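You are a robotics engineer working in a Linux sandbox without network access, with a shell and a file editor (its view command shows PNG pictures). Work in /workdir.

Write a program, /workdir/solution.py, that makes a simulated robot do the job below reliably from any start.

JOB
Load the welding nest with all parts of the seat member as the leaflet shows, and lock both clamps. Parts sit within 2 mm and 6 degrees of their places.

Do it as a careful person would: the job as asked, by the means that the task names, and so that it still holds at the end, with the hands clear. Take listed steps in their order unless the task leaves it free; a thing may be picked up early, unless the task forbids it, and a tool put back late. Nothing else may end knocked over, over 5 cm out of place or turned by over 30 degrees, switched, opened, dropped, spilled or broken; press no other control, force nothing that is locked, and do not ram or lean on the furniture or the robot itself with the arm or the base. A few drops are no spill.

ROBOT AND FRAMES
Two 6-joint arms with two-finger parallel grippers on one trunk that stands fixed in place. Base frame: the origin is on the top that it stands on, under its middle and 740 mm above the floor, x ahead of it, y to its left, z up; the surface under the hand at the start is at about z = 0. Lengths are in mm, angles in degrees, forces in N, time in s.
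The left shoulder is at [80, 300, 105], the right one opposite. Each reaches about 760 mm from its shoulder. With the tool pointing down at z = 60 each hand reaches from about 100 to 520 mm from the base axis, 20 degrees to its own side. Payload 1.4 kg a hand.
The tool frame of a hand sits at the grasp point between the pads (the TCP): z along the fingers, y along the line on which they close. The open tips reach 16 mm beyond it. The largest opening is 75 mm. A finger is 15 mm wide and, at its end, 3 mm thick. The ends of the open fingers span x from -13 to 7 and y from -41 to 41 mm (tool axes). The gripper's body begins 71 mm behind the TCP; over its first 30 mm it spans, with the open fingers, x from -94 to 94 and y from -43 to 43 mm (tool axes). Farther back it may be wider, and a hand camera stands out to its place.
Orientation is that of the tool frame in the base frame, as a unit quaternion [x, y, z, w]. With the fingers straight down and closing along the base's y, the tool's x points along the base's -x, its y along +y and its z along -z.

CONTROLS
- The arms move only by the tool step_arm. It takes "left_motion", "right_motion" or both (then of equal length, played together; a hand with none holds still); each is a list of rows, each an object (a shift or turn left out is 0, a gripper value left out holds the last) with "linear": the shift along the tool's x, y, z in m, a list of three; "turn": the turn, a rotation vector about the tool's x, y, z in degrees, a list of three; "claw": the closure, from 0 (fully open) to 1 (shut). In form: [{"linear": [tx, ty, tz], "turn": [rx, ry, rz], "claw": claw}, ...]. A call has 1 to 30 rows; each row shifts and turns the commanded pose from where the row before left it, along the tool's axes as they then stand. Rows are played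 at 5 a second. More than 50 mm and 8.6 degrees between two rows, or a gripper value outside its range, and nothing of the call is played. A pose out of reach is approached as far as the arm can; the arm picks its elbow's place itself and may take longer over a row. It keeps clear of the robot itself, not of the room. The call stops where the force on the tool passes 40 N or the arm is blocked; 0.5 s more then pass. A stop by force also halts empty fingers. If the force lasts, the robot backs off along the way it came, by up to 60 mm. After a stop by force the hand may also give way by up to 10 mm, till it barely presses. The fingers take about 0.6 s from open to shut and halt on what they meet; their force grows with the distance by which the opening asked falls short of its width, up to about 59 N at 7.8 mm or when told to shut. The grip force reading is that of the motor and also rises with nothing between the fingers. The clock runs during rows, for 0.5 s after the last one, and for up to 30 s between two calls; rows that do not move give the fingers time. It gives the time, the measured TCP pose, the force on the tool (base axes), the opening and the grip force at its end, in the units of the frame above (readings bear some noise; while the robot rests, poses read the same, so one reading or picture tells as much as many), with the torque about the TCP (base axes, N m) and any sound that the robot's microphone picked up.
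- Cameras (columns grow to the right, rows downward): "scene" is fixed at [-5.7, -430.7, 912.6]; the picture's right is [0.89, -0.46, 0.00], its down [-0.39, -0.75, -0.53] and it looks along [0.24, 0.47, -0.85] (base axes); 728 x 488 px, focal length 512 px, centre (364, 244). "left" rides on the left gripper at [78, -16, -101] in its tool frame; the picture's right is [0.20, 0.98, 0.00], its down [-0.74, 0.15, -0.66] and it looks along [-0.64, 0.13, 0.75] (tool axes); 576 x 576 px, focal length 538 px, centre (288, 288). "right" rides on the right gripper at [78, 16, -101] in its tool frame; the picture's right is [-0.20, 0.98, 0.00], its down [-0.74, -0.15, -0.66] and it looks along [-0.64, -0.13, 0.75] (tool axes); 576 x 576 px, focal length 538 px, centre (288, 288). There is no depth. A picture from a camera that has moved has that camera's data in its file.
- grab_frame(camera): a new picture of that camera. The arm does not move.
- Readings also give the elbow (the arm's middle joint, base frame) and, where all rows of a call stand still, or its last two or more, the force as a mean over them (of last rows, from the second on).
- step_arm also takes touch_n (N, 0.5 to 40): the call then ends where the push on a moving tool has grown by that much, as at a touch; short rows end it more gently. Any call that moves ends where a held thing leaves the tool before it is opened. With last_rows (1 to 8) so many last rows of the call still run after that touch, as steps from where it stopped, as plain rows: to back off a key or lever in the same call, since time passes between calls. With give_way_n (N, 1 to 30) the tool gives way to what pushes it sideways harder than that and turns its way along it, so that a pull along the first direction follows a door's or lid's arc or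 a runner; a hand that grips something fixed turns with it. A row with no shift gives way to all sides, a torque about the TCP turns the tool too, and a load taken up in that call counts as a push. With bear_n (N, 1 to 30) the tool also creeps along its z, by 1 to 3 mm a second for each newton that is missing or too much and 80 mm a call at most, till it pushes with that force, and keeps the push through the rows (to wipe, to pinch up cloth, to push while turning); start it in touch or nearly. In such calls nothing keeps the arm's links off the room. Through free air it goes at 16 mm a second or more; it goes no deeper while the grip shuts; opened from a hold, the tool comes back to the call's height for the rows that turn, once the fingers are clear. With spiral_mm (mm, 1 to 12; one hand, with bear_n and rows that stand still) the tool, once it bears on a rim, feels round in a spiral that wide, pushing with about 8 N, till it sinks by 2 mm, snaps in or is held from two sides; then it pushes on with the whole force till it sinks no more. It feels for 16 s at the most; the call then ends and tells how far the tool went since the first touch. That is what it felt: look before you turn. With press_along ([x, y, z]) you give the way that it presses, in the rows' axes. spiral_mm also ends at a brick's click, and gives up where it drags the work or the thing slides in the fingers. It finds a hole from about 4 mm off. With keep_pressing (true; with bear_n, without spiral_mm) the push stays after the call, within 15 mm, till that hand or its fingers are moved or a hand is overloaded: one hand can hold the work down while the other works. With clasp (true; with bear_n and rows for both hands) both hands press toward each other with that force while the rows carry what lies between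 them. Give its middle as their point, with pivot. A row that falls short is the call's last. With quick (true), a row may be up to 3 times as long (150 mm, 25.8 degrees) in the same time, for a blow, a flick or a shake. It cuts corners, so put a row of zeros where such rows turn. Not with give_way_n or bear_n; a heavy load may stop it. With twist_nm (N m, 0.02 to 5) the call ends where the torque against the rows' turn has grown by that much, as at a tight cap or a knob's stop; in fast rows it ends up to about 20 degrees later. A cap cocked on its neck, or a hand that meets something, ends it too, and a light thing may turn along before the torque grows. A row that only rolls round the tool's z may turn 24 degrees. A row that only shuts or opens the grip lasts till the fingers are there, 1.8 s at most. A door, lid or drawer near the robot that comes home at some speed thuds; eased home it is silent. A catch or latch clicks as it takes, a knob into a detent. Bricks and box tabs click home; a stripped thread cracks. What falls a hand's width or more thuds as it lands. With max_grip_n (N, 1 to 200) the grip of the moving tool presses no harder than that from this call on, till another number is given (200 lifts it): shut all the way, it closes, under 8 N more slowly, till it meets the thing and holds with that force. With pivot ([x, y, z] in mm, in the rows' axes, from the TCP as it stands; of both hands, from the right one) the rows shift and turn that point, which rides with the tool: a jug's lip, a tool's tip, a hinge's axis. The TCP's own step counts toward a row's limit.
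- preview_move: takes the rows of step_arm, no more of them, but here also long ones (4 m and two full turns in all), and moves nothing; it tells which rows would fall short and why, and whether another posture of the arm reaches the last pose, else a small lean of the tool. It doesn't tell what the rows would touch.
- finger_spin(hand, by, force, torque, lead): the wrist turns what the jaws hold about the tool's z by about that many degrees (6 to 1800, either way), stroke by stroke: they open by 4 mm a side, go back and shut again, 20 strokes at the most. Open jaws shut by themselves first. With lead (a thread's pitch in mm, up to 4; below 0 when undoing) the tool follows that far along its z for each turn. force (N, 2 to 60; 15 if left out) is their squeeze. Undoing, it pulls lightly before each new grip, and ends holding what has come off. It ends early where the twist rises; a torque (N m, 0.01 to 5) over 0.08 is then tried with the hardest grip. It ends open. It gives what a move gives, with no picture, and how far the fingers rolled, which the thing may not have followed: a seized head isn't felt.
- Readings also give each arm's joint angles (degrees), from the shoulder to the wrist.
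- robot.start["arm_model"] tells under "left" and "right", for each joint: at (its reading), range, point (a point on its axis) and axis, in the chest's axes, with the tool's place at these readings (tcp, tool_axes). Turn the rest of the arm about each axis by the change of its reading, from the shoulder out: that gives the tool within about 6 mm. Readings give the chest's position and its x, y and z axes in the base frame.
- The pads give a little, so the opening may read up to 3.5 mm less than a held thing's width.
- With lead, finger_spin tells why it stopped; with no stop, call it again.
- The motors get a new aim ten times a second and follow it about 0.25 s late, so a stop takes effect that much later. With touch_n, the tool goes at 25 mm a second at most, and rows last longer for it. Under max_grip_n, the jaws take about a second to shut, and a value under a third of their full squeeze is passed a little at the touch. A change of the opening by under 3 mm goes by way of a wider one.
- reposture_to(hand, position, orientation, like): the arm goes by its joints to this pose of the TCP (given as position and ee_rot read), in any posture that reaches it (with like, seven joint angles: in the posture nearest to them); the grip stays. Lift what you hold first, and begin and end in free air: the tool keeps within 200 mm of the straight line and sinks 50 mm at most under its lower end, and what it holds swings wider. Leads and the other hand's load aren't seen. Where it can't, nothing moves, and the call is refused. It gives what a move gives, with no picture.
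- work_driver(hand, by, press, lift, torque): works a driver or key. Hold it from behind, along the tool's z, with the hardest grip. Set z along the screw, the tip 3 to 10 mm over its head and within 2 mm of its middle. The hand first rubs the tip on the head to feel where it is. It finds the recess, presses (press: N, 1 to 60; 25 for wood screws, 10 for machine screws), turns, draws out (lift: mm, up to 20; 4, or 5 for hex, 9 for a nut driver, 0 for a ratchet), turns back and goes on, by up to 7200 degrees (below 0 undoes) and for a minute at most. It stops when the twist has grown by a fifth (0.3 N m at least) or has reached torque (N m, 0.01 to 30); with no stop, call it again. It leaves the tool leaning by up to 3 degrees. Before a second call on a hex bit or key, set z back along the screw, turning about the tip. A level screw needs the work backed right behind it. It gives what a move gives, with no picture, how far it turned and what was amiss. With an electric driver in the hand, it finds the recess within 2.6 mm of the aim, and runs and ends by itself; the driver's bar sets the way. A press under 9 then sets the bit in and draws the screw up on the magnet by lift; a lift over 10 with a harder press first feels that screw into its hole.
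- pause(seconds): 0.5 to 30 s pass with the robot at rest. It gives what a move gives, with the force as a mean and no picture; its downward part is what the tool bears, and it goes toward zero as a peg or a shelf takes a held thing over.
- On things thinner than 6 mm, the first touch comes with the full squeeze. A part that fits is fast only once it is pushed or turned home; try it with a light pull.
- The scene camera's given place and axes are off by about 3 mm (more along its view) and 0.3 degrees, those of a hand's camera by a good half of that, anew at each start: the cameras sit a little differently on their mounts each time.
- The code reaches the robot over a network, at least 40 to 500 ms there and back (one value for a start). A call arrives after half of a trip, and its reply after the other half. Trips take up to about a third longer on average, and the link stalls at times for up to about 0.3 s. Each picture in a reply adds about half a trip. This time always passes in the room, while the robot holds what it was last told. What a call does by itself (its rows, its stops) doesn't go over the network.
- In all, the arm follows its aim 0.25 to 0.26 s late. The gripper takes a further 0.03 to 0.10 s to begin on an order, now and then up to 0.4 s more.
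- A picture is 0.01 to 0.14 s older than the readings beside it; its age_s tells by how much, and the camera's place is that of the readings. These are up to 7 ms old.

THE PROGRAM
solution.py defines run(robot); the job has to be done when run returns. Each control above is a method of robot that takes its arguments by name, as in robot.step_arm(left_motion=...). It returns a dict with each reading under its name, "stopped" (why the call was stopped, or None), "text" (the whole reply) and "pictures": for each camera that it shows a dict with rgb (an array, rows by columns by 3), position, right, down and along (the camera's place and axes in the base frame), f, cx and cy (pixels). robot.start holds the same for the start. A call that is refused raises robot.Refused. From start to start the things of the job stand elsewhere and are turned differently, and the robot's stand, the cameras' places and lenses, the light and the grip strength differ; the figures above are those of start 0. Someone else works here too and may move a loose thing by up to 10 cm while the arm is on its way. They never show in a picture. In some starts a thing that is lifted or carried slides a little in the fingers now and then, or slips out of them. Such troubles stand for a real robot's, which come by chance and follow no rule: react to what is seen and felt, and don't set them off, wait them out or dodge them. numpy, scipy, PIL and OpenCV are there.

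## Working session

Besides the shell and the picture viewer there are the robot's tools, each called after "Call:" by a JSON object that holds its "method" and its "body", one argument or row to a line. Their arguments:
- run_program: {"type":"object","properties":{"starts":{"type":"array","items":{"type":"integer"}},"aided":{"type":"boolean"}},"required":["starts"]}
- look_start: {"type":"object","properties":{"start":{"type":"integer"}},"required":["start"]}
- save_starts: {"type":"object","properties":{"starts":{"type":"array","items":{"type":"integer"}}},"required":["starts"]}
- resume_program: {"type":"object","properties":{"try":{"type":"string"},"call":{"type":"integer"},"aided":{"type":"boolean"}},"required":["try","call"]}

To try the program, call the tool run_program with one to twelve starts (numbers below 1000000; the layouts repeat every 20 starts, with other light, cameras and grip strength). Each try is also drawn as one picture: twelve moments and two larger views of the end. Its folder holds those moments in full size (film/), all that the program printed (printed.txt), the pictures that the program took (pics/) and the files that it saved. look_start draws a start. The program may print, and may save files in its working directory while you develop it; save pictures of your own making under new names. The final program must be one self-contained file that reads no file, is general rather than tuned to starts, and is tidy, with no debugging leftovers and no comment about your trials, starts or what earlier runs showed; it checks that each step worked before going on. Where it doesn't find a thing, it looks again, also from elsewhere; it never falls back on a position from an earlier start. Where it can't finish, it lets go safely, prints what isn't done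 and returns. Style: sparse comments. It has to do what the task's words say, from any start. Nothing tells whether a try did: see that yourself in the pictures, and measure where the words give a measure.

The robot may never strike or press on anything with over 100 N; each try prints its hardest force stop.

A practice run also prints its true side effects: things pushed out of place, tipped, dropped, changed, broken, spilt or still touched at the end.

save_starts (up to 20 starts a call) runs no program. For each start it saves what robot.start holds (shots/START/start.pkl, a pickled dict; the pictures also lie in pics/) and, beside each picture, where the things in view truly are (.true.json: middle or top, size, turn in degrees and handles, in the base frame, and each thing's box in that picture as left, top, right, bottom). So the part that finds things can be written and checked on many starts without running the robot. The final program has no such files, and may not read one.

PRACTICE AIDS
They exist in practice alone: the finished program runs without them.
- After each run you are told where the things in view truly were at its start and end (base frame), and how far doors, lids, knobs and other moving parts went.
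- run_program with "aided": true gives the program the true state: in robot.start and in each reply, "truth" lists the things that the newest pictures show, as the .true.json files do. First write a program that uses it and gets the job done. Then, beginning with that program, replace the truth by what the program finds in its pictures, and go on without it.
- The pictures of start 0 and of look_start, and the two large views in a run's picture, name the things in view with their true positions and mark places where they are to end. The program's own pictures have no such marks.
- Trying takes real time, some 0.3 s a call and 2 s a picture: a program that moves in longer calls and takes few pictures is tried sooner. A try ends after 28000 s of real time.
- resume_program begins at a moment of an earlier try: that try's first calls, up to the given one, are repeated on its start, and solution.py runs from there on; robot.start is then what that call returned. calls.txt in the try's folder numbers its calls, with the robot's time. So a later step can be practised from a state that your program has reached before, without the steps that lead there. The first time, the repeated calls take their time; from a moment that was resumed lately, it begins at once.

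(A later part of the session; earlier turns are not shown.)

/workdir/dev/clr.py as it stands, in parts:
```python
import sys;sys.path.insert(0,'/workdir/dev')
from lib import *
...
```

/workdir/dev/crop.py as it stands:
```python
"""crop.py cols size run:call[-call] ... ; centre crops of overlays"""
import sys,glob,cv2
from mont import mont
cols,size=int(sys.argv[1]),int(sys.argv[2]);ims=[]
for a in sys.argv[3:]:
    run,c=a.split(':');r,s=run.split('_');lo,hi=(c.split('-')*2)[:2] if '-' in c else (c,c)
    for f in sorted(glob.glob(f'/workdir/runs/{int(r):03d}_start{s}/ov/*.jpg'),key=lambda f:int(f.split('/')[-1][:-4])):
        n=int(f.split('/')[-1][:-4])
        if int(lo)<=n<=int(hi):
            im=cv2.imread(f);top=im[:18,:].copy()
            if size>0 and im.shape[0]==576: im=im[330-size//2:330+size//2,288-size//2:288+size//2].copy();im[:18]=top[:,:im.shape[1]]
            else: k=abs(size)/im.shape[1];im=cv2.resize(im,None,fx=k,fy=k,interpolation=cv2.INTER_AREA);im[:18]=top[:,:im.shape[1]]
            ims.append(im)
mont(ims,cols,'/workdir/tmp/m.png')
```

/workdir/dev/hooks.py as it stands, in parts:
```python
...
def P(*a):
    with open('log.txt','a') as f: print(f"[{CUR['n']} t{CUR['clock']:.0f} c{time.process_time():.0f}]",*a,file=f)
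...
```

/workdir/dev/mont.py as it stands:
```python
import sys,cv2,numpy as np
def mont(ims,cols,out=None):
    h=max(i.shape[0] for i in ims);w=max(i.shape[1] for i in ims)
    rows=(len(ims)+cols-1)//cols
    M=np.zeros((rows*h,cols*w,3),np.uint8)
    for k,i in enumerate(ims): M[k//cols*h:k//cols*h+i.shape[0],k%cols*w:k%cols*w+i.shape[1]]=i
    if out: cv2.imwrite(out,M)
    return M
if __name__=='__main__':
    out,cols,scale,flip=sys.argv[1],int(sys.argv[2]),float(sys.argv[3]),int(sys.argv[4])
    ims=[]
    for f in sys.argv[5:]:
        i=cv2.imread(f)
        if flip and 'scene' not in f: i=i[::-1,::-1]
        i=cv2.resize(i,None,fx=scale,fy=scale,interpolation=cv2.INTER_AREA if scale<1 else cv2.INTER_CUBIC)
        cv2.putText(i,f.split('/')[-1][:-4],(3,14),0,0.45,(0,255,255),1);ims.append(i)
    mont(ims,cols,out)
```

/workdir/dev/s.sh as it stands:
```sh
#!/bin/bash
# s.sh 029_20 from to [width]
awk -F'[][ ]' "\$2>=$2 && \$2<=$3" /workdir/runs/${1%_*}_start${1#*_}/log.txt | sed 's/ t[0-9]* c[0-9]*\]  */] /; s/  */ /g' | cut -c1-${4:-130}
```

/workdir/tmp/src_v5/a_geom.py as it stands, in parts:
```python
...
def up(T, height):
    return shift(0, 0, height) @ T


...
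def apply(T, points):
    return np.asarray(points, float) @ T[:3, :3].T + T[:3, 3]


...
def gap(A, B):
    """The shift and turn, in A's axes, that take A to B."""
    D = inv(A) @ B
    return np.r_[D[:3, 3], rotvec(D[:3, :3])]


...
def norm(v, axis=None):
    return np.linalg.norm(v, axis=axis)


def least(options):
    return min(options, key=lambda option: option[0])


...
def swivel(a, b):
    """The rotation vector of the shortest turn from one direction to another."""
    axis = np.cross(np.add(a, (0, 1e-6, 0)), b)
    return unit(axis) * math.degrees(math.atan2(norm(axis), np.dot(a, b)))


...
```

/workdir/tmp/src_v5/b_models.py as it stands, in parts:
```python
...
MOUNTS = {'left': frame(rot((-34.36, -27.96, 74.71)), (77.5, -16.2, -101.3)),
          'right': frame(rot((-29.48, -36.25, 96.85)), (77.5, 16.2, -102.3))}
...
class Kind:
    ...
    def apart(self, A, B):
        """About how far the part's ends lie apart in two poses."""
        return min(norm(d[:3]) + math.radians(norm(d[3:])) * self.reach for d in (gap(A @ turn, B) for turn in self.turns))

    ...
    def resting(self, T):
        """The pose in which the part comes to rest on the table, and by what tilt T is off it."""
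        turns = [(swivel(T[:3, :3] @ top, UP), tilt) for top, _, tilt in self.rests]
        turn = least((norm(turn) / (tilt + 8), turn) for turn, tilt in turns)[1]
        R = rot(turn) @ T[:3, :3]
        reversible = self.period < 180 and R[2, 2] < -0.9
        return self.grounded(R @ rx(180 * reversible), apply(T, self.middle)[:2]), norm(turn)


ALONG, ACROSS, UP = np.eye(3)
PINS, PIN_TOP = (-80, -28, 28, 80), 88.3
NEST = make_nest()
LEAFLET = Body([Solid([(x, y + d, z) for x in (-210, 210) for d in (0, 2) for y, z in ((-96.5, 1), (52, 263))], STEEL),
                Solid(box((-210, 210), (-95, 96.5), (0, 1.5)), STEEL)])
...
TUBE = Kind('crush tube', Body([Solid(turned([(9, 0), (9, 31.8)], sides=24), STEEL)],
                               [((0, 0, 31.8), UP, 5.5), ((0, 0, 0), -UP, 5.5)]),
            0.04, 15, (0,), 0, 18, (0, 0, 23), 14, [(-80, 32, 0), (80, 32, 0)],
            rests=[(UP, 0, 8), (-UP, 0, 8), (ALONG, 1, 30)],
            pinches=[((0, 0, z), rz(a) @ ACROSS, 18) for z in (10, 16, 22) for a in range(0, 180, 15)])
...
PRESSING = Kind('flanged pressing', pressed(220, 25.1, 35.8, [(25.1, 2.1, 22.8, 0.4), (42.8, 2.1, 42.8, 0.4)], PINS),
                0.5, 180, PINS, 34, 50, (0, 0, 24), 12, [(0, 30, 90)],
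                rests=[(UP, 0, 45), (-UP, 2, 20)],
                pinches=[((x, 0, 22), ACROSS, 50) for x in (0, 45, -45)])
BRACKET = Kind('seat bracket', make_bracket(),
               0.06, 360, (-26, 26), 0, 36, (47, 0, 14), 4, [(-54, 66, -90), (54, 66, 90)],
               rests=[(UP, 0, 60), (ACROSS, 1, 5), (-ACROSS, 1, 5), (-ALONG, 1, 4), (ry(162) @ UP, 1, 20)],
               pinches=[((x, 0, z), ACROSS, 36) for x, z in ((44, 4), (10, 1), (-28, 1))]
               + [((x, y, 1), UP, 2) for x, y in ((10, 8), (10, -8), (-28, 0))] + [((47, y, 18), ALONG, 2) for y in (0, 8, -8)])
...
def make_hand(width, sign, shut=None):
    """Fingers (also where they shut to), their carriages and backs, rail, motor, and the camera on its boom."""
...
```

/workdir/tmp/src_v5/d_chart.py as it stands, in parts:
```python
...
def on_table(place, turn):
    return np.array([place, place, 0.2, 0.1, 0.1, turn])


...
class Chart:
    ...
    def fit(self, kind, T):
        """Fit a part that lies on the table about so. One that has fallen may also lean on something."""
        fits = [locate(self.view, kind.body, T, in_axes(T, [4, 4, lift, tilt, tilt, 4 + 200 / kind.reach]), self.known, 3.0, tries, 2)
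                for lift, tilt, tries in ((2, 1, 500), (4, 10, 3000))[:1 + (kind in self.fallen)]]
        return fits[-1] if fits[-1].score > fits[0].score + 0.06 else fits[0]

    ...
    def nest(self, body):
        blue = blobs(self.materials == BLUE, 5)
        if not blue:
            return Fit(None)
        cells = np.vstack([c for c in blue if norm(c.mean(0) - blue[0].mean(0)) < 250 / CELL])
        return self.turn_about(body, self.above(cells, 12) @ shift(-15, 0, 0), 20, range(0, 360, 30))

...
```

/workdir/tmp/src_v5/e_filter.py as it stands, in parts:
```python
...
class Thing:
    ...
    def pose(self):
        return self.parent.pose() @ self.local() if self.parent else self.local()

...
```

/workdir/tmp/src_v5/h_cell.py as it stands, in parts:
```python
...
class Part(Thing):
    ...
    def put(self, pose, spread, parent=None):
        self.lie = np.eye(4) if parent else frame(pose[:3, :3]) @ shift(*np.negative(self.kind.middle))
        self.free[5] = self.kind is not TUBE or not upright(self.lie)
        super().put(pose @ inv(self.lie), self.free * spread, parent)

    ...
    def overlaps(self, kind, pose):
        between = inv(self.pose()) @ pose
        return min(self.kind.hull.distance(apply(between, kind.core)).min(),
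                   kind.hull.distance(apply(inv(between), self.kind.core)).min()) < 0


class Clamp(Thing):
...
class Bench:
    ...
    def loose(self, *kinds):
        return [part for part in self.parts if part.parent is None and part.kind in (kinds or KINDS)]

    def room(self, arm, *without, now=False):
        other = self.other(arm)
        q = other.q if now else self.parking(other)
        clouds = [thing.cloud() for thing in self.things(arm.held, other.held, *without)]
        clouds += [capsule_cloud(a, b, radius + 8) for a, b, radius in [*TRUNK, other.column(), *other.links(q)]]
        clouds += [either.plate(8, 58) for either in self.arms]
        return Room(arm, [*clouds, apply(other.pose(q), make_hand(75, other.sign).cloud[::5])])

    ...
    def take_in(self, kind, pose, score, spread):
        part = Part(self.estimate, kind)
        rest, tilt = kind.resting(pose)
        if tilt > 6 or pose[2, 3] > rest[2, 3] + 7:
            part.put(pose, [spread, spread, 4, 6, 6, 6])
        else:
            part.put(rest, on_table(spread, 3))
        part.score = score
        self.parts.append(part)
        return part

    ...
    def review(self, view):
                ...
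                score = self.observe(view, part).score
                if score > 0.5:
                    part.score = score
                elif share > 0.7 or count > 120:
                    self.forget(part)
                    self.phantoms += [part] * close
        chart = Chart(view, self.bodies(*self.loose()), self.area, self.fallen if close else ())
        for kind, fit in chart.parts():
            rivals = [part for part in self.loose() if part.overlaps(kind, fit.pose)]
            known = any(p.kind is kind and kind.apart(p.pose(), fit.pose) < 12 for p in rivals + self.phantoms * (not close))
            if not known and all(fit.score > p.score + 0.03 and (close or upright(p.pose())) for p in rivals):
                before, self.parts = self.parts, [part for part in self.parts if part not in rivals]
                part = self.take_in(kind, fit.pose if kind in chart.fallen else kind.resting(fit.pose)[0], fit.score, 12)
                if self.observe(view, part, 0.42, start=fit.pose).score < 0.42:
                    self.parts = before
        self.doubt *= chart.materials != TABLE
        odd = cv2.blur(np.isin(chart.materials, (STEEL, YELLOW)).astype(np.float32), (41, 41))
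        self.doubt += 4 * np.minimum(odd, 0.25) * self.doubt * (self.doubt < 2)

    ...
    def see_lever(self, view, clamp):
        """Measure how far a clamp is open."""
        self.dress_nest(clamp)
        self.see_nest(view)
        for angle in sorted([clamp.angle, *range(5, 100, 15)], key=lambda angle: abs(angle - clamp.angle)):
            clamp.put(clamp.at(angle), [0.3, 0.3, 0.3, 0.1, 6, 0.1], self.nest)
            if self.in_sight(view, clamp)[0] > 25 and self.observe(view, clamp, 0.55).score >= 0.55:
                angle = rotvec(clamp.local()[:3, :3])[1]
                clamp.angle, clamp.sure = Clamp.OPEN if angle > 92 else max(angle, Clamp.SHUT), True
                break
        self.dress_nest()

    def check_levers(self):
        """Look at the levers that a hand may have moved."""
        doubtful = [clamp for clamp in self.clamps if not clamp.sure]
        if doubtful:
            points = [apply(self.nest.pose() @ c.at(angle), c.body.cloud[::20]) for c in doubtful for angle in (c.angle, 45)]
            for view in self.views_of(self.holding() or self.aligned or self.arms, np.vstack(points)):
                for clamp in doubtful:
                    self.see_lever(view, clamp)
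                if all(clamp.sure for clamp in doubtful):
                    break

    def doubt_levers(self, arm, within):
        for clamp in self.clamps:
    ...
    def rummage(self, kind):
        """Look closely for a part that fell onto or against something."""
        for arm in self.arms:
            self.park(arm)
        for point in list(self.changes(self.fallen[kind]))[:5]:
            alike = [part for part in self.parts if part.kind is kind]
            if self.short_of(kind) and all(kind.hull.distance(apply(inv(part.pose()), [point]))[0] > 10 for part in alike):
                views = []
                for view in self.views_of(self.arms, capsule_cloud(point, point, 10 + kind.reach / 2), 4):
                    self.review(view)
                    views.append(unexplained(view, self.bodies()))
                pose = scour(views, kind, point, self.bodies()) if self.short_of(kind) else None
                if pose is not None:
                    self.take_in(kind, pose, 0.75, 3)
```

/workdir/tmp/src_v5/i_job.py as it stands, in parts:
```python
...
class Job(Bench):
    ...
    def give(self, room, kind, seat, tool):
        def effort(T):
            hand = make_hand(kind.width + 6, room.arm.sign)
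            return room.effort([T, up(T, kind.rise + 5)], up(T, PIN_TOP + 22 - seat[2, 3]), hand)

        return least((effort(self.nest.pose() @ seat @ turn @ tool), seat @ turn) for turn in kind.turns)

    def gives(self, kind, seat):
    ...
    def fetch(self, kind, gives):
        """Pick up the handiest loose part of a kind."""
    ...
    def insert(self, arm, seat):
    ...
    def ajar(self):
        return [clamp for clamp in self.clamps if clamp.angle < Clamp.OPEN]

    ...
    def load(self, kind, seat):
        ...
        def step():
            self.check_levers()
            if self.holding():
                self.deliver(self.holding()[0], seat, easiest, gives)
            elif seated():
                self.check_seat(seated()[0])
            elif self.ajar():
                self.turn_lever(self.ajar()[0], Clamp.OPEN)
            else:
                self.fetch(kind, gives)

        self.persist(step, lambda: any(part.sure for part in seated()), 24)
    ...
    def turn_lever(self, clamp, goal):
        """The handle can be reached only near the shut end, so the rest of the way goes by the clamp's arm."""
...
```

```bash
cd /workdir; dev/s.sh 025_16 130 200 150 | grep "see tube\|width\|plan\|INSERT" | head -20; echo; dev/s.sh 020_18 120 175 150 | grep "see tube\|width\|plan\|INSERT" | head -16; dev/s.sh 029_20 148 156 | grep "see tube\|width"; dev/s.sh 029_28 160 178 170| grep "see tube\|width\|plan\|settle"; python3 dev/crop.py 6 200 029_28:168-205
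```

```text
[130] see tube 0.71 n100 d [-4.1 5. -6.6 -0.3 0.7 -0.1] vs truth [-0.3 1. -0.3] tilt 0
[134] see tube 0.70 n113 d [ 3. -1.4 -2.1 -0.5 0.5 0.1] vs truth [ 1.7 0.7 -0.3] tilt 0
[139] see tube 0.76 n135 d [-0.3 2.8 0.1 -0.2 0.6 -0.1] vs truth [ 1.8 1.2 -0.3] tilt 0
[142] width 16.7
[144] see tube 0.76 n89 d [-1.1 0.1 0.4 0.5 0.2 -0. ] vs truth [ 1.7 0.6 -0.7] tilt 1
[144] INSERT right 
[147] see tube 0.80 n92 d [ 0.8 -0.2 -0.8 0.4 2.9 -0.1] vs truth [ 1.7 0.7 -0.8] tilt 1
[152] see tube 0.81 n89 d [ 0.2 0. -0.2 0.3 0.1 -0.1] vs truth [ 1.8 0.5 -1.1] tilt 2
[164] see tube 0.79 n86 d [-1. 0.1 1.1 -0.4 -3.2 0.1] vs truth [0.2 0.1 0. ] tilt 4
[168] see tube 0.79 n92 d [ 0.6 -0. -0.9 0.6 3.3 -0. ] vs truth [ 1.2 0.2 -1.1] tilt 1
[177] see tube 0.76 n86 d [ 0.1 0. -0.1 0.6 0.4 -0.1] vs truth [ 1.4 0.7 -1.5] tilt 4
[186] see tube 0.79 n86 d [-0. -0.1 -0.1 -0.2 0.5 0. ] vs truth [ 2.1 0.7 -1. ] tilt 3
[198] see tube 0.78 n90 d [-0.1 0. 0.1 0.3 -0.1 -0. ] vs truth [ 1.4 0.6 -1.3] tilt 4

[122] width 16.8
[124] see tube 0.80 n60 d [ 2.4 -4.8 -5.1 -6.2 1.7 0. ] vs truth [-0.4 0.6 -1.2] tilt 10
[135] INSERT left 
[138] see tube 0.81 n61 d [ 0.6 0.1 -0.4 -0.4 -1.3 0.1] vs truth [-1.6 -0.2 -1.6] tilt 6
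[141] see tube 0.82 n72 d [ 1. -1.2 0.6 -2.5 -1.7 -0. ] vs truth [-0.8 -0.3 -1. ] tilt 4
[150] see tube 0.84 n63 d [ 0.5 -1.1 0.7 -2.6 -0.7 0. ] vs truth [-0.6 -0.2 -0.5] tilt 3
[153] see tube 0.74 n62 d [-1.1 0.1 -0.2 -1. 1.8 0.1] vs truth [ 0.4 -0.3 -0.8] tilt 3
[168] see tube 0.80 n63 d [ 0.6 -0.5 -0. -1.3 -0.9 -0. ] vs truth [-0.3 -0.2 -0.6] tilt 2
[171] see tube 0.75 n61 d [-0.5 -0.2 -0.6 -1. 0.7 -0.1] vs truth [ 0.3 0.3 -1.3] tilt 2
[153] width 16.8
[155] see tube 0.77 n91 d [ 0.5 0.2 -0.6 -0.3 3.2 0. ] 
[162] plan tube [459.4 254.9 -0. -0. -0. -7.7] 102 left w18 cost 19 at [ 6. 1. 38.] z [-6.9 -0.9 -7.1] q [-30. 39.7 -1. 64.8 44.8 85.8] give 99
[166] see tube 0.61 n43 d [ 0.2 2.7 -4. -0.8 0.3 0.1] 
[168] settle 1.3/2.5 in 1
[171] settle 1.0/1.5 in 1
[174] settle 1.1/1.2 in 2
[175] width 17.0 7
[176] width 16.4
[178] see tube 0.88 n58 d [-5.6 0.8 -6.7 2.3 6.8 -0.4] 
```

View /workdir/tmp/m.png

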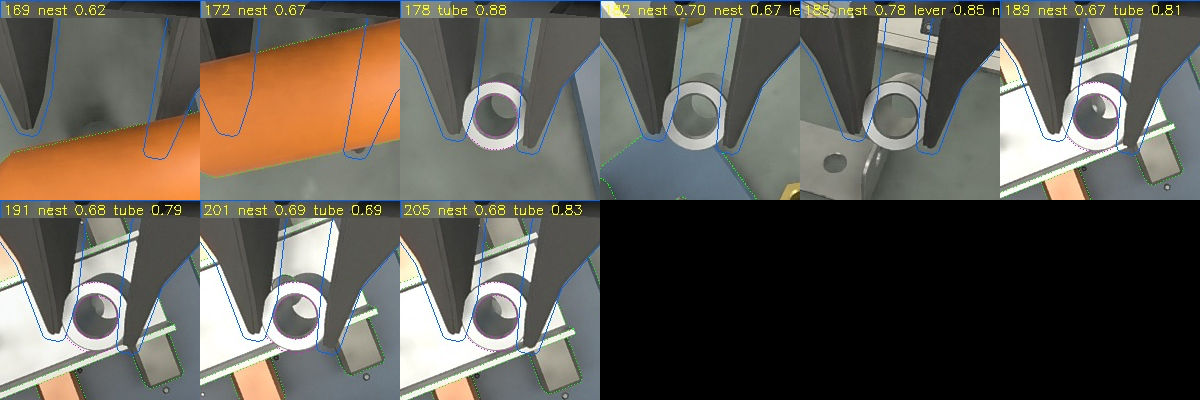

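```bash
cd /workdir; dev/s.sh 029_28 0 34 150 | grep -v anchor; echo; dev/s.sh 028_15 312 330 330| grep -v "see \|anchor"; dev/s.sh 029_25 452 460 330 | grep -v "see "; python3 dev/crop.py 3 -420 029_28:10-26
```

```text
[3] review scene NEW nut(496,123;0.76) nut(330,73;0.80) nut(377,25;0.80) nut(335,153;0.75) pressing(363,572;0.78) bracket(275,-140;0.89) tube(458,255;
[8] review scene [0, 3, 0, 1, 1, 4] doubt 819
[8] LOAD narrow channel 
[12] see nest 0.76 n551 d [-3.7 5.6 4.6 -1.6 -2.4 3.5] 
[12] clamp red clamp False 98.0 truth []
[12] see nest 0.76 n517 d [ 0.6 0. 0.1 -0.1 0.1 0. ] 
[12] see lever 0.75 n57 d [ 0.9 1.8 2.3 0.1 -1.1 0. ] 
[12] clamp orange clamp True 98.0 truth []
[18] see nest 0.66 n847 d [-6.3 -1.1 -3.7 3.2 -1. -5.6] 
[18] see lever 0.30 n46 d [ 1.3 1.2 0.5 -0.1 -7. -0.2] 
[18] see lever 0.25 n77 d [ 2.8 0.2 0.8 -0.1 -13.9 0.8] 
[18] see lever 0.32 n81 d [ 1.8 2.5 -0. -0.9 1.2 1.5] 
[18] see lever 0.24 n63 d [ 3.4 1. -0.6 -0.9 -9. 1.4] 
[18] see lever 0.18 n76 d [-0.6 0.9 0. 0.2 7.6 -0.8] 
[18] clamp red clamp False 98.0 truth []
[18] see nest 0.68 n842 d [ 0.3 -0.6 0.3 -0. -0. -0. ] 
[18] see lever 0.23 n42 d [-0.9 -1.4 -0.1 -0. 5.7 0.4] 
[18] see lever 0.22 n43 d [-0.3 -1.5 -0. -0.1 20.6 0.4] 
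[18] see lever 0.14 n68 d [-0.6 0.2 1.2 0.1 1.7 -0.1] 
[18] clamp orange clamp True 98.0 truth []
[21] see nest 0.59 n581 d [-2.5 -1.8 -0.1 -0.6 1.5 -0.3] 
[21] clamp red clamp False 98.0 truth []
[21] see nest 0.59 n584 d [ 0.1 -0. 0.1 -0.1 0.2 0. ] 
[21] see lever 0.30 n43 d [ 0.4 -0.5 -1.4 0.3 7.5 0.2] 
[21] see lever 0.26 n83 d [ 1. -2.6 -0.7 0.6 -14.1 0.6] 
[21] see lever 0.73 n85 d [ -1.2 -2.4 -0.4 0.2 -28.1 0.5] 
[21] clamp orange clamp True 7.1 truth []
[21] SWING orange clamp 
[25] see lever 0.10 n36 d [-15.2 -1.5 -12.4 0.2 -23.8 -0.6] 
[25] see lever 0.09 n36 d [-13.7 -1.6 -9.7 0.1 -24.2 -0.4] 
[25] see lever 0.19 n72 d [-10.2 -11.2 -15.3 -0.7 -3.2 -1.3] 
[25] see lever 0.24 n115 d [ 1.4 -1.9 7.4 -0.2 21.3 1. ] 
[25] see lever 0.18 n95 d [-2.2 0.1 -2.7 0.9 12.5 -1.4] 
[25] see lever 0.35 n123 d [-12.7 2.3 -18.7 -1.3 24.8 1. ] 
[25] see lever 0.77 n135 d [ 0.9 6. 1.6 0.1 17.4 0.9] 
[25] clamp orange clamp True 98.0 truth []
[25] TROUBLE in swing : the orange clamp has moved
[25] RECOVER
[31] see nest 0.76 n548 d [-0.3 0.2 0.5 -0.2 -0.3 0.2] 
[31] clamp red clamp False 98.0 truth []
[31] see nest 0.75 n527 d [-0. 0. -0. -0. 0.1 0. ] 
[31] see lever 0.77 n62 d [ 1. 1.7 2. 0.1 -0.9 -0.1] 
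[31] clamp orange clamp True 98.0 truth []

[312] at [317.5 -96.6 79.5] err [ 1.6 -0. 0.6] [-0.2 -0.3 0. ] F [ 5.6 -8.8 0.9] w 50.5
[313] at [316.8 -96.8 76.8] err [ 0.8 -0.1 2. ] [-0.2 -0.2 0.1] F [ 6.7 -8.7 2.3] w 50.5
[314] at [315.5 -96.5 72.4] err [-0. 0.4 1.5] [-0.1 -0.1 0.1] F [ 6.7 -8.1 0.8] w 50.5
[315] at [314.8 -96.5 62.7] err [-0.5 0.5 1.8] [0.1 0. 0. ] F [ 5.1 -8.3 1.1] w 50.5
[316] at [314.8 -96.5 61.1] err [-0.3 0.7 3. ] [0.1 0.1 0.1] F [ 5.3 -6.2 0.8] w 50.5
[317] at [314.8 -96.5 59. ] err [-0.4 0.6 4.3] [-0.2 -0.1 -0. ] F [ 5.7 -8.4 4.1] w 50.5
[319] REPLY ["left hand out of reach, approached as far as the arm can: row 1 (row 1: the arm can't take that pose from this posture; short by 0.0 mm and 3.0 degrees)"]
[320] REPLY ['left hand out of reach, approached as far as the arm can: row 11 (row 11: joint 4 at its end (1 is at the shoulder); short by 6.0 mm and 0.0 degrees)']
[321] TROUBLE in deliver : the arm cannot get there
[321] RECOVER
[328] clamp red clamp True 98.0 truth [98.0]
[328] clamp orange clamp True 98.0 truth [98.0]
[453] settle 1.3/2 in 1
[454] width 11.9 8
[457] REPLY ["left hand out of reach, approached as far as the arm can: row 1 (row 1: the arm can't take that pose from this posture; short by 0.0 mm and 5.0 degrees)"]
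[459] clamp red clamp True 46.0 truth []
[459] SWING red clamp 
```

View /workdir/tmp/m.png

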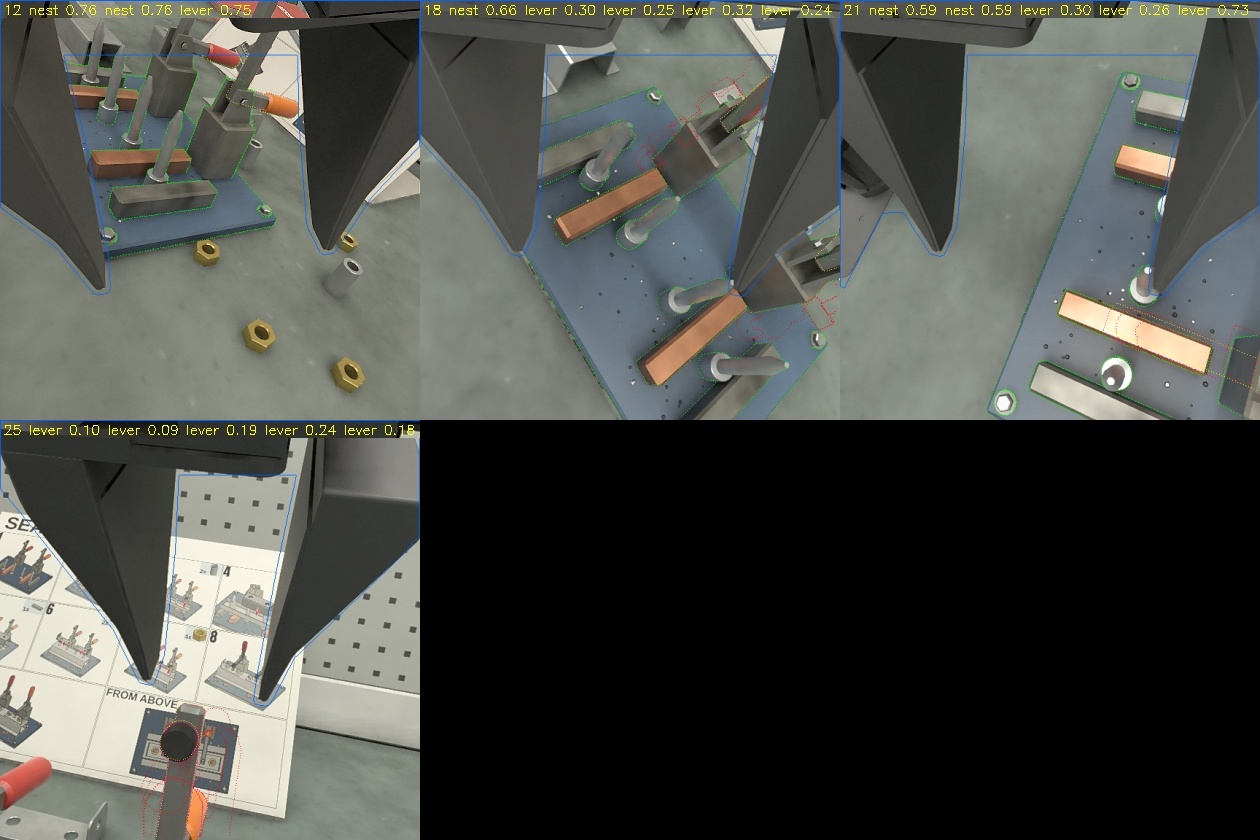

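```bash
cd /workdir; cat > tmp/e.py <<'EOF'
import sys;sys.path.insert(0,'/workdir/dev');from ed import *
sub('h_cell.py','''        """Measure how far a clamp is open."""''','''        """Measure how far a clamp is open. A surprising angle counts as sure only once it is seen again."""''',
'''                clamp.angle, clamp.sure = Clamp.OPEN if angle > 92 else max(angle, Clamp.SHUT), True
''','''                clamp.sure = abs(angle - clamp.angle) < 25
                clamp.angle = Clamp.OPEN if angle > 92 else max(angle, Clamp.SHUT)
''',
'''                for clamp in doubtful:
                    self.see_lever(view, clamp)
                if all(clamp.sure for clamp in doubtful):
                    break
''','''                for clamp in doubtful:
                    self.see_lever(view, clamp)
                doubtful = [clamp for clamp in doubtful if not clamp.sure]
                if not doubtful:
                    break
''',
'''            rivals = [part for part in self.loose() if part.overlaps(kind, fit.pose)]
            known = any(p.kind is kind and kind.apart(p.pose(), fit.pose) < 12 for p in rivals + self.phantoms * (not close))
''','''            pose = kind.settled(fit.pose) if kind in chart.fallen else kind.resting(fit.pose)[0]
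            rivals = [part for part in self.loose() if part.overlaps(kind, pose)]
            known = any(p.kind is kind and kind.apart(p.pose(), pose) < 12 for p in rivals + self.phantoms * (not close))
''',
'''part = self.take_in(kind, fit.pose if kind in chart.fallen else kind.resting(fit.pose)[0], fit.score, 12)''','''part = self.take_in(kind, pose, fit.score, 12)''',
'''        rest, tilt = kind.resting(pose)
        if tilt > 6 or pose[2, 3] > rest[2, 3] + 7:
            part.put(pose, [spread, spread, 4, 6, 6, 6])
        else:
            part.put(rest, on_table(spread, 3))
''','''        propped = norm(gap(pose, kind.resting(pose)[0])) > 1
        part.put(pose, [spread, spread, 4, 6, 6, 6] if propped else on_table(spread, 3))
''',
'''self.take_in(kind, pose, 0.75, 3)''','''self.take_in(kind, kind.settled(pose), 0.75, 3)''')
sub('b_models.py','''apply(T, self.middle)[:2]), norm(turn)
''','''apply(T, self.middle)[:2]), norm(turn)

    def settled(self, T):
        """The pose of rest near a measured pose, unless the part is clearly propped up by something."""
        rest, tilt = self.resting(T)
        return T if tilt > 6 or T[2, 3] > rest[2, 3] + 7 else rest
''')
sub('i_job.py','''        def effort(T):
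            hand = make_hand(kind.width + 6, room.arm.sign)
            return room.effort([T, up(T, kind.rise + 5)], up(T, PIN_TOP + 22 - seat[2, 3]), hand)

        return least((effort(self.nest.pose() @ seat @ turn @ tool), seat @ turn) for turn in kind.turns)
''','''        """The least effort of loading a part held so, and its pose in the nest.

        A tube's tilt is hard to see from above or from the side, and a long part hides the nest from a low camera."""
        def effort(T):
            hand = make_hand(kind.width + 6, room.arm.sign)
            return room.effort([T, up(T, kind.rise + 5)], up(T, PIN_TOP + 22 - seat[2, 3]), hand)

        slant = norm(swivel((tool @ MOUNTS[room.arm.side])[:3, 2], -UP))
        blind = 130 * (kind is TUBE and not 21 < slant < 77) + 40 * (kind in (PRESSING, BRACKET) and slant > 68)
        return least((blind + effort(self.nest.pose() @ seat @ turn @ tool), seat @ turn) for turn in kind.turns)
''',
'''            elif self.ajar():
                self.turn_lever(self.ajar()[0], Clamp.OPEN)
            else:
                self.fetch(kind, gives)
''','''            elif not self.ajar():
                self.fetch(kind, gives)
            elif self.ajar()[0].sure:
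                self.turn_lever(self.ajar()[0], Clamp.OPEN)
''')
EOF
python3 tmp/e.py; cat src/d_chart.py; sed -n 1,110p src/a_geom.py
```

```text
# ---------------------------------------------------------------- finding things on the table

CELL, CORNER = 2, np.array([-100, -900])
GROUND = np.dstack(np.mgrid[CORNER[0]:800:CELL, CORNER[1]:900:CELL, 0:1]).astype(np.float32)


def on_table(place, turn):
    return np.array([place, place, 0.2, 0.1, 0.1, turn])


def value_at(layer, points, outside):
    return ndimage.map_coordinates(layer, ((points[:, :2] - CORNER) / CELL).T, order=0, cval=outside)


def blobs(mask, thickness):
    """The cells of each patch that is at least so thick, the largest first."""
    solid = cv2.morphologyEx(mask.astype(np.uint8), cv2.MORPH_OPEN, np.ones((thickness, thickness)))
    count, labels = cv2.connectedComponents(solid)
    cells = np.argwhere(solid)
    return sorted((cells[labels[solid > 0] == k] for k in range(1, count)), key=len, reverse=True)


def classify(rgb, seen):
    """The material in each cell. Steel is less green than the table, or darker where it mirrors the table."""
    greenest = np.argsort(chroma(rgb[seen])[:, 0])
    table = np.median(rgb[seen][greenest[len(greenest) // 6:len(greenest) // 2]], 0)
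    red, blue = np.moveaxis(chroma(rgb * table.mean() / table), 2, 0)
    plain = (seen & (np.abs(red) < 0.012) & (np.abs(blue) < 0.03)).astype(np.float32)
    red, light = (layer - cv2.blur(layer * plain, (51, 51)) / (cv2.blur(plain, (51, 51)) + 0.01)
                  for layer in (red, np.log((rgb.sum(2) + 10) / (table.sum() + 10))))
    steel = np.maximum(red / 0.009, 0) ** 2 + (light / 0.22) ** 2 > 1
    yellow = cv2.morphologyEx((blue < -0.06).view(np.uint8), cv2.MORPH_CLOSE, np.ones((7, 7))) > 0
    return np.select([~seen, blue > 0.05, red > 0.15, yellow, np.abs(red - 0.02) > 0.05, steel],
                     [UNSEEN, BLUE, RED, YELLOW, BLACK, STEEL], TABLE)


def details(view):
    """A picture without its soft shadows; not a number where something is in the way."""
    light = np.log(view.rgb + 15)
    fine = cv2.GaussianBlur(light, (0, 0), 1.2) - cv2.GaussianBlur(light, (0, 0), 5)
    fine[cv2.dilate(view.blind.view(np.uint8), np.ones((25, 25))) > 0] = np.nan
    return fine


def in_axes(T, spread):
    """A spread given in the table's axes, as a covariance in those of T."""
    axes = block_diag(T[:3, :3], T[:3, :3])
    return axes.T * np.square(spread) @ axes


def unexplained(view, known):
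    """The view without the edges of known things."""
    marks = np.zeros(view.blind.shape, np.uint8)
    for body, T in known:
        u, v = np.rint(view.project(apply(T, Outline(view, body, T, known, 1.0).points))).astype(int).T
        marks[v, u] = 1
    rest = copy.copy(view)
    rest.blind, rest.cache = view.blind | (cv2.dilate(marks, np.ones((5, 5))) > 0), {}
    return rest


def scour(views, kind, point, known):
    """The pose that several views agree on for a part lying anyhow near a point, or None."""
    spread = np.repeat([7 + kind.reach / 6, 12], 3)

    def stray(T):
        return 0.015 * (norm(apply(T, kind.middle) - point) / spread[0]) ** 2

    def merit(fit):
        return (fit.score - 0.5) * min(1, fit.share / 0.6)

    def agreement(T):
        covariance, total = np.diag(np.repeat([25, 64], 3)), 0
        for view in views:
            fit = locate(view, kind.body, T, covariance, known, 3.0)
            total += merit(fit)
            if fit.score > 0.5:
                T, covariance = fit.pose, np.linalg.inv(np.linalg.inv(covariance) + fit.information) + 3 * np.eye(6)
        return stray(T) - total, T

    poses = []
    for view in views:
        guesses = (shift(*point - apply(pose, kind.middle)) @ pose for pose in kind.lying + kind.tumbled)
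        fits = [locate(view, kind.body, T, in_axes(T, spread), (), 4.0, 3000, 1) for T in guesses]
        poses += [fit.pose for fit in sorted(fits, key=lambda fit: stray(fit.pose) - merit(fit))[:6]]
    cost, T = least(map(agreement, poses))
    return T if cost < -0.3 else None


class Chart:
    """A view laid flat on the table, with the material in each cell that no known thing hides."""

    def __init__(self, view, known, area=True, fallen=()):
        self.view, self.known, self.eye, self.fallen = view, list(known), view.pose[:3, 3].copy(), fallen
        masked = copy.copy(view)
        masked.blind = view.blind.copy()
        for body, T in known:
            for solid in body.solids:
                masked.cover(apply(T, solid.points), round(2000 / self.eye[2]))
        pixels = view.project(GROUND).astype(np.float32)
        seen = cv2.remap((~masked.blind).view(np.uint8), pixels, None, cv2.INTER_NEAREST) > 0
        seen &= area & (GROUND[..., 0] > -38) & (norm(GROUND - self.eye, 2) < 2.3 * self.eye[2])
        soft = cv2.remap(cv2.GaussianBlur(view.rgb, (0, 0), 1.3), pixels, None, cv2.INTER_LINEAR,
                         borderMode=cv2.BORDER_REPLICATE)
        self.materials = classify(soft, seen) if seen.sum() > 1000 else np.full(seen.shape, UNSEEN)

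    def outlines(self, body, T):
        for points in [s.points for s in body.solids] if len(body.solids) < 3 else [body.points]:
            points = apply(T, points)
            flat = self.eye[:2] + (points - self.eye)[:, :2] * self.eye[2] / np.maximum(self.eye[2] - points[:, 2:], 20)
            yield cv2.convexHull(np.rint((flat - CORNER) / CELL).astype(np.int32))[:, 0]

    def shadow(self, body, T, grow=0):
        """The cells that a body hides."""
        mask = np.zeros(self.materials.shape, np.uint8)
        for outline in self.outlines(body, T):
            cv2.fillConvexPoly(mask, outline[:, ::-1].copy(), 1)
            cv2.polylines(mask, [outline[:, ::-1].copy()], True, 1, 2 * grow + 1)
        return mask > 0

    def above(self, cells, z):
        """Where on the table something of twice this height stands that hides these cells."""
        flat = CORNER + CELL * cells.mean(0)
        return shift(*flat + (self.eye[:2] - flat) * z / self.eye[2], 0)

    def slide(self, body, T, worth, cells):
        """Shift a body to where it hides the most worth near these cells: that sum, its mean and the pose."""
        outlines = list(self.outlines(body, T))
        low = np.vstack(outlines).min(0)
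        size = np.vstack(outlines).max(0) - low + 1
        stamp = np.zeros(size, np.float32)
        for outline in outlines:
            cv2.fillConvexPoly(stamp, (outline - low)[:, ::-1].copy(), 1)
        first, last = np.maximum(cells.min(0) - size // 2 - 2, 0), cells.max(0) + size // 2 + 3
        window = worth[first[0]:last[0], first[1]:last[1]]
        if (window.shape < size).any() or stamp.sum() > 4 * len(cells):
            return 0, 0, T
        _, gain, _, place = cv2.minMaxLoc(cv2.matchTemplate(window, stamp, cv2.TM_CCORR))
        return gain, gain / stamp.sum(), shift(*CELL * (first + place[::-1] - low), 0) @ T

    def likeness(self, kind, T):
        """The share of a part that is in sight, and how well its colour and the table round it show there."""
        inside = self.shadow(kind.body, T)
        within, around = self.materials[inside], self.materials[self.shadow(kind.body, T, 4) & ~inside]
        shown = (within != UNSEEN).sum() + 1
        return shown / (len(within) + 1), (within == kind.material).sum() / shown - (around == kind.material).sum() / (len(around) + 1)

    def fit(self, kind, T):
        """Fit a part that lies on the table about so. One that has fallen may also lean on something."""
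        fits = [locate(self.view, kind.body, T, in_axes(T, [4, 4, lift, tilt, tilt, 4 + 200 / kind.reach]), self.known, 3.0, tries, 2)
                for lift, tilt, tries in ((2, 1, 500), (4, 10, 3000))[:1 + (kind in self.fallen)]]
        return fits[-1] if fits[-1].score > fits[0].score + 0.06 else fits[0]

    def explain(self, cells, material):
        """The part that best explains a patch, as its kind and fit; or None."""
        worth = np.select([self.materials == material, self.materials == TABLE], [1, -1], -0.15).astype(np.float32)
        guesses = [(*self.slide(kind.body, self.above(cells, kind.body.high[2] / 2) @ pose, worth, cells), kind)
                   for kind in KINDS if kind.material == material
                   for pose in kind.lying + kind.tumbled * (kind in self.fallen)]
        guesses = sorted((guess for guess in guesses if guess[1] > 0.25), key=lambda guess: -guess[0])
        best, tried = (0, None), []
        for gain, _, T, kind in guesses:
            if gain ** 0.7 * 0.9 < best[0] or len(tried) == 8 + 8 * len(self.fallen):
                break
            if any(kind is other and kind.apart(T, pose) < 12 + kind.reach / 5 and T[2, :3] @ pose[2, :3] > 0.95
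                   for other, pose in tried):
                continue
            tried.append((kind, T))
            fit = self.fit(kind, T)
            share, likeness = self.likeness(kind, fit.pose)
            if fit.score > np.interp(share, (0.28, 0.3, 0.55, 0.6), (1, 0.7, 0.68, 0.6)) and likeness > 0.4:
                value = max(worth[self.shadow(kind.body, fit.pose)].sum(), 0) ** 0.7 * fit.score
                best = max(best, (value, (kind, fit)), key=lambda option: option[0])
        return best[1]

    def tube(self, cells):
        """A tube's side can mirror the table so well that only its edges tell."""
        fit = locate(self.view, TUBE.body, self.above(cells, 22), [8, 8, 2, 1, 1, 0], self.known, 3.0, 800, 2)
        share, likeness = self.likeness(TUBE, fit.pose)
        return (TUBE, fit) if fit.score > 0.62 and share > 0.6 and 0.2 < likeness < 0.7 else None

    def parts(self):
        found = []
        for material in (YELLOW, STEEL):
            untried = np.ones(self.materials.shape, bool)
            while True:
                patches = blobs((self.materials == material) & untried, 3)
                if not patches or len(patches[0]) < 35:
                    break
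                find = self.explain(patches[0], material) or self.tube(patches[0])
                if find:
                    found.append(find)
                    self.known.append((find[0].body, find[1].pose))
                    self.materials[self.shadow(*self.known[-1], 2)] = UNSEEN
                else:
                    untried[tuple(patches[0].T)] = False
        return found

    def turn_about(self, body, T, spread, yaws):
        fits = [locate(self.view, body, T @ frame(rz(yaw)), [spread, spread, 3, 0.5, 0.5, 9], self.known) for yaw in yaws]
        return max(fits, key=lambda fit: fit.score * min(1, 2 * fit.share))

    def nest(self, body):
        blue = blobs(self.materials == BLUE, 5)
        if not blue:
            return Fit(None)
        cells = np.vstack([c for c in blue if norm(c.mean(0) - blue[0].mean(0)) < 250 / CELL])
        return self.turn_about(body, self.above(cells, 12) @ shift(-15, 0, 0), 20, range(0, 360, 30))

    def leaflet(self):
        bright = cv2.blur(self.view.rgb.min(2), (5, 5)) * ~self.view.blind
        paper = blobs(bright > 0.85 * np.percentile(bright, 97), 5)
        if not paper:
            return Fit(None)
        x, y, _ = self.view.on_plane(paper[0].mean(0)[::-1], 132)
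        return self.turn_about(LEAFLET, shift(x + 22, y, 0), 30, range(-135, -44, 15))
"""Load the seat member into the welding nest and lock both clamps.

Lengths are in mm and angles in degrees; poses are 4 x 4 matrices.
"""
import contextlib
import copy
import functools
import itertools
import math

import cv2
import numpy as np
from scipy import ndimage
from scipy.linalg import block_diag
from scipy.sparse.csgraph import dijkstra
from scipy.spatial import ConvexHull, cKDTree
from scipy.spatial.transform import Rotation

cv2.setNumThreads(1)


# ---------------------------------------------------------------- geometry

def rx(a):
    c, s = math.cos(math.radians(a)), math.sin(math.radians(a))
    return np.array([[1, 0, 0], [0, c, -s], [0, s, c]])


def ry(a):
    c, s = math.cos(math.radians(a)), math.sin(math.radians(a))
    return np.array([[c, 0, s], [0, 1, 0], [-s, 0, c]])


def rz(a):
    c, s = math.cos(math.radians(a)), math.sin(math.radians(a))
    return np.array([[c, -s, 0], [s, c, 0], [0, 0, 1]])


def rot(v):
    return Rotation.from_rotvec(np.radians(v)).as_matrix()


def rotvec(R):
    return np.degrees(Rotation.from_matrix(R).as_rotvec())


def frame(R=None, p=(0, 0, 0)):
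    T = np.eye(4)
    if R is not None:
        T[:3, :3] = R
    T[:3, 3] = p
    return T


def shift(x, y, z):
    return frame(p=(x, y, z))


def back(T, distance):
    return T @ shift(0, 0, -distance)


def up(T, height):
    return shift(0, 0, height) @ T


def inv(T):
    return frame(T[:3, :3].T, -T[:3, :3].T @ T[:3, 3])


def apply(T, points):
    return np.asarray(points, float) @ T[:3, :3].T + T[:3, 3]


def nudge(T, d):
    return T @ frame(rot(d[3:]), d[:3])


def gap(A, B):
    """The shift and turn, in A's axes, that take A to B."""
    D = inv(A) @ B
    return np.r_[D[:3, 3], rotvec(D[:3, :3])]


def yaw_of(T):
    return math.degrees(math.atan2(T[1, 0], T[0, 0]))


def wrap(a, period=360):
    return (a + period / 2) % period - period / 2


def norm(v, axis=None):
    return np.linalg.norm(v, axis=axis)


def least(options):
    return min(options, key=lambda option: option[0])


def unit(v):
    return v / (np.linalg.norm(v, axis=-1, keepdims=True) + 1e-12)


def swivel(a, b):
    """The rotation vector of the shortest turn from one direction to another."""
    axis = np.cross(np.add(a, (0, 1e-6, 0)), b)
    return unit(axis) * math.degrees(math.atan2(norm(axis), np.dot(a, b)))
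```

```bash
cd /workdir; cat > dev/moved.py <<'EOF'
import pickle,glob,os,numpy as np,collections
for d in sorted(glob.glob('runs/0*')):
    if int(d[5:8])<12 or not os.path.exists(d+'/log.pkl'): continue
    L=pickle.load(open(d+'/log.pkl','rb'));P=collections.defaultdict(list)
    for v in L['views']:
        for t in v['truth'] or []:
            if t['name'] in('leaflet','notebook'): P[t['name']].append(t['centre'])
    for k,p in P.items():
        if np.ptp(p,axis=0).max()>2: print(d,k,np.ptp(p,axis=0))
print('done')
EOF
python3 dev/moved.py; cat dev/right0.py; python3 dev/right0.py | cut -c1-200
```

```text
done
from plan2 import *
lean=lambda T:round(norm(swivel(T[:3,2],-UP)))
for k in KINDS:
    for pose in k.tumbled[::24]:
        t=time.time();G=pinches(k,tuple(pose[2,:3].round(2)),round(pose[2,3],1));G=sorted(G,key=lambda g:g.cost)
        print(k.name,pose[2,:3].round(2),len(G),f'{time.time()-t:.1f}s',[round(g.cost) for g in G[::max(1,len(G)//12)]])
        for g in G[:1]:
            p,st=stances(k,g.pose,g.width)[0];r,tilt=k.resting(st)
            print('    ',g.desc,'pick lean',lean(pose@g.pose),'place lean',lean(st@g.pose),'roll',round((st@g.pose)[2,1],2),'->',r[2,:3].round(1),'tilt',round(tilt),'price',round(p))
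narrow channel [0. 1. 0.] 42 0.1s [21, 21, 23, 23, 26, 27, 27, 28, 29, 29, 32, 32, 34, 37]
     w18  cost 21 at [-1. 26.  9.] pick lean 12 place lean 71 roll 0.95 -> [0. 0. 1.] tilt 19 price 20
narrow channel [ 0.  0. -1.] 196 0.3s [61, 86, 149, 154, 157, 160, 164, 166, 170, 172, 175, 178, 185]
     w44  cost 61 at [ 9.  0. -0.] pick lean 44 place lean 71 roll 0.0 -> [0. 0. 1.] tilt 65 price 43
crush tube [1. 0. 0.] 204 1.1s [19, 20, 20, 22, 75, 77, 79, 82, 83, 85, 85, 85]
     w18  cost 19 at [9. 0. 3.] pick lean 38 place lean 52 roll 0.0 -> [0. 0. 1.] tilt 0 price 4
crush tube [0.5  0.   0.87] 1512 7.5s [0, 9, 12, 14, 16, 18, 19, 21, 24, 27, 42, 91]
     w18  cost 0 at [ 3. -0. 21.] pick lean 0 place lean 30 roll 0.0 -> [0. 0. 1.] tilt 0 price 0
crush tube [0.87 0.   0.5 ] 628 2.6s [3, 12, 15, 18, 20, 23, 77, 82, 86, 88, 90, 93, 100]
     w18  cost 3 at [ 4.  0. 21.] pick lean 24 place lean 36 roll 0.0 -> [0. 0. 1.] tilt 0 price 0
short stiffener [1. 0. 0.] 369 0.5s [13, 19, 22, 26, 28, 31, 32, 34, 37, 40, 77, 80, 89]
     w34  cost 13 at [ 5.  0. 19.] pick lean 32 place lean 50 roll -0.0 -> [0. 0. 1.] tilt 7 price 7
short stiffener [0. 1. 0.] 132 0.2s [21, 25, 26, 28, 30, 30, 31, 33, 34, 36, 37, 39]
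     w32  cost 21 at [-1. 21. 16.] pick lean 12 place lean 67 roll 0.92 -> [0. 0. 1.] tilt 23 price 20
short stiffener [ 0.  0. -1.] 132 0.1s [82, 83, 86, 87, 89, 92, 93, 94, 143, 146, 150, 152]
     w34  cost 82 at [-3. -0. 11.] pick lean 32 place lean 58 roll 0.0 -> [-1.  0. -0.] tilt 0 price 76
flanged pressing [ 0.  0. -1.] 64 0.1s [140, 141, 147, 149, 155, 163, 163, 166, 169, 169, 172, 172, 177]
     w50  cost 140 at [ 0.  0. 16.] pick lean 0 place lean 0 roll 0.0 -> [ 0. -0. -1.] tilt 0 price 140
seat bracket [0. 1. 0.] 163 0.2s [16, 21, 23, 24, 25, 28, 29, 31, 32, 33, 35, 37, 39]
     w2  cost 16 at [47. 13. 21.] pick lean 32 place lean 50 roll 0.0 -> [0. 0. 1.] tilt 8 price 7
seat bracket [ 0. -1.  0.] 163 0.2s [16, 21, 23, 24, 25, 28, 29, 31, 32, 33, 35, 37, 39]
     w2  cost 16 at [ 47. -13.  21.] pick lean 32 place lean 50 roll 0.0 -> [0. 0. 1.] tilt 8 price 7
seat bracket [-1.  0.  0.] 220 0.2s [16, 21, 22, 25, 26, 28, 30, 31, 33, 36, 39, 50, 90]
     w36  cost 16 at [-33.  -0.   4.] pick lean 32 place lean 41 roll 0.0 -> [-0.  0.  1.] tilt 17 price 9
seat bracket [ 0.31  0.   -0.95] 100 0.1s [48, 54, 70, 73, 76, 76, 78, 79, 80, 81, 82, 85, 89]
     w36  cost 48 at [15. -0. -2.] pick lean 44 place lean 58 roll 0.0 -> [0. 0. 1.] tilt 60 price 36
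yellow weld nut [0. 1. 0.] 88 0.1s [21, 23, 23, 24, 25, 25, 44, 49, 74, 76, 78, 84, 87]
     w22  cost 21 at [ 0. 10. 11.] pick lean 32 place lean 42 roll -0.0 -> [-0.  0.  1.] tilt 16 price 9
yellow weld nut [0.5  0.   0.87] 64 0.1s [9, 12, 13, 15, 15, 16, 18, 18, 18, 19, 20, 24, 34]
     w19  cost 9 at [ 1. -0. 17.] pick lean 24 place lean 6 roll 0.0 -> [0. 0. 1.] tilt 0 price 0
yellow weld nut [0.87 0.   0.5 ] 93 0.1s [15, 19, 20, 24, 25, 30, 33, 35, 43, 58, 58, 60, 60, 89]
     w19  cost 15 at [ 9.  0. 13.] pick lean 12 place lean 40 roll -0.0 -> [0. 0. 1.] tilt 8 price 8
```

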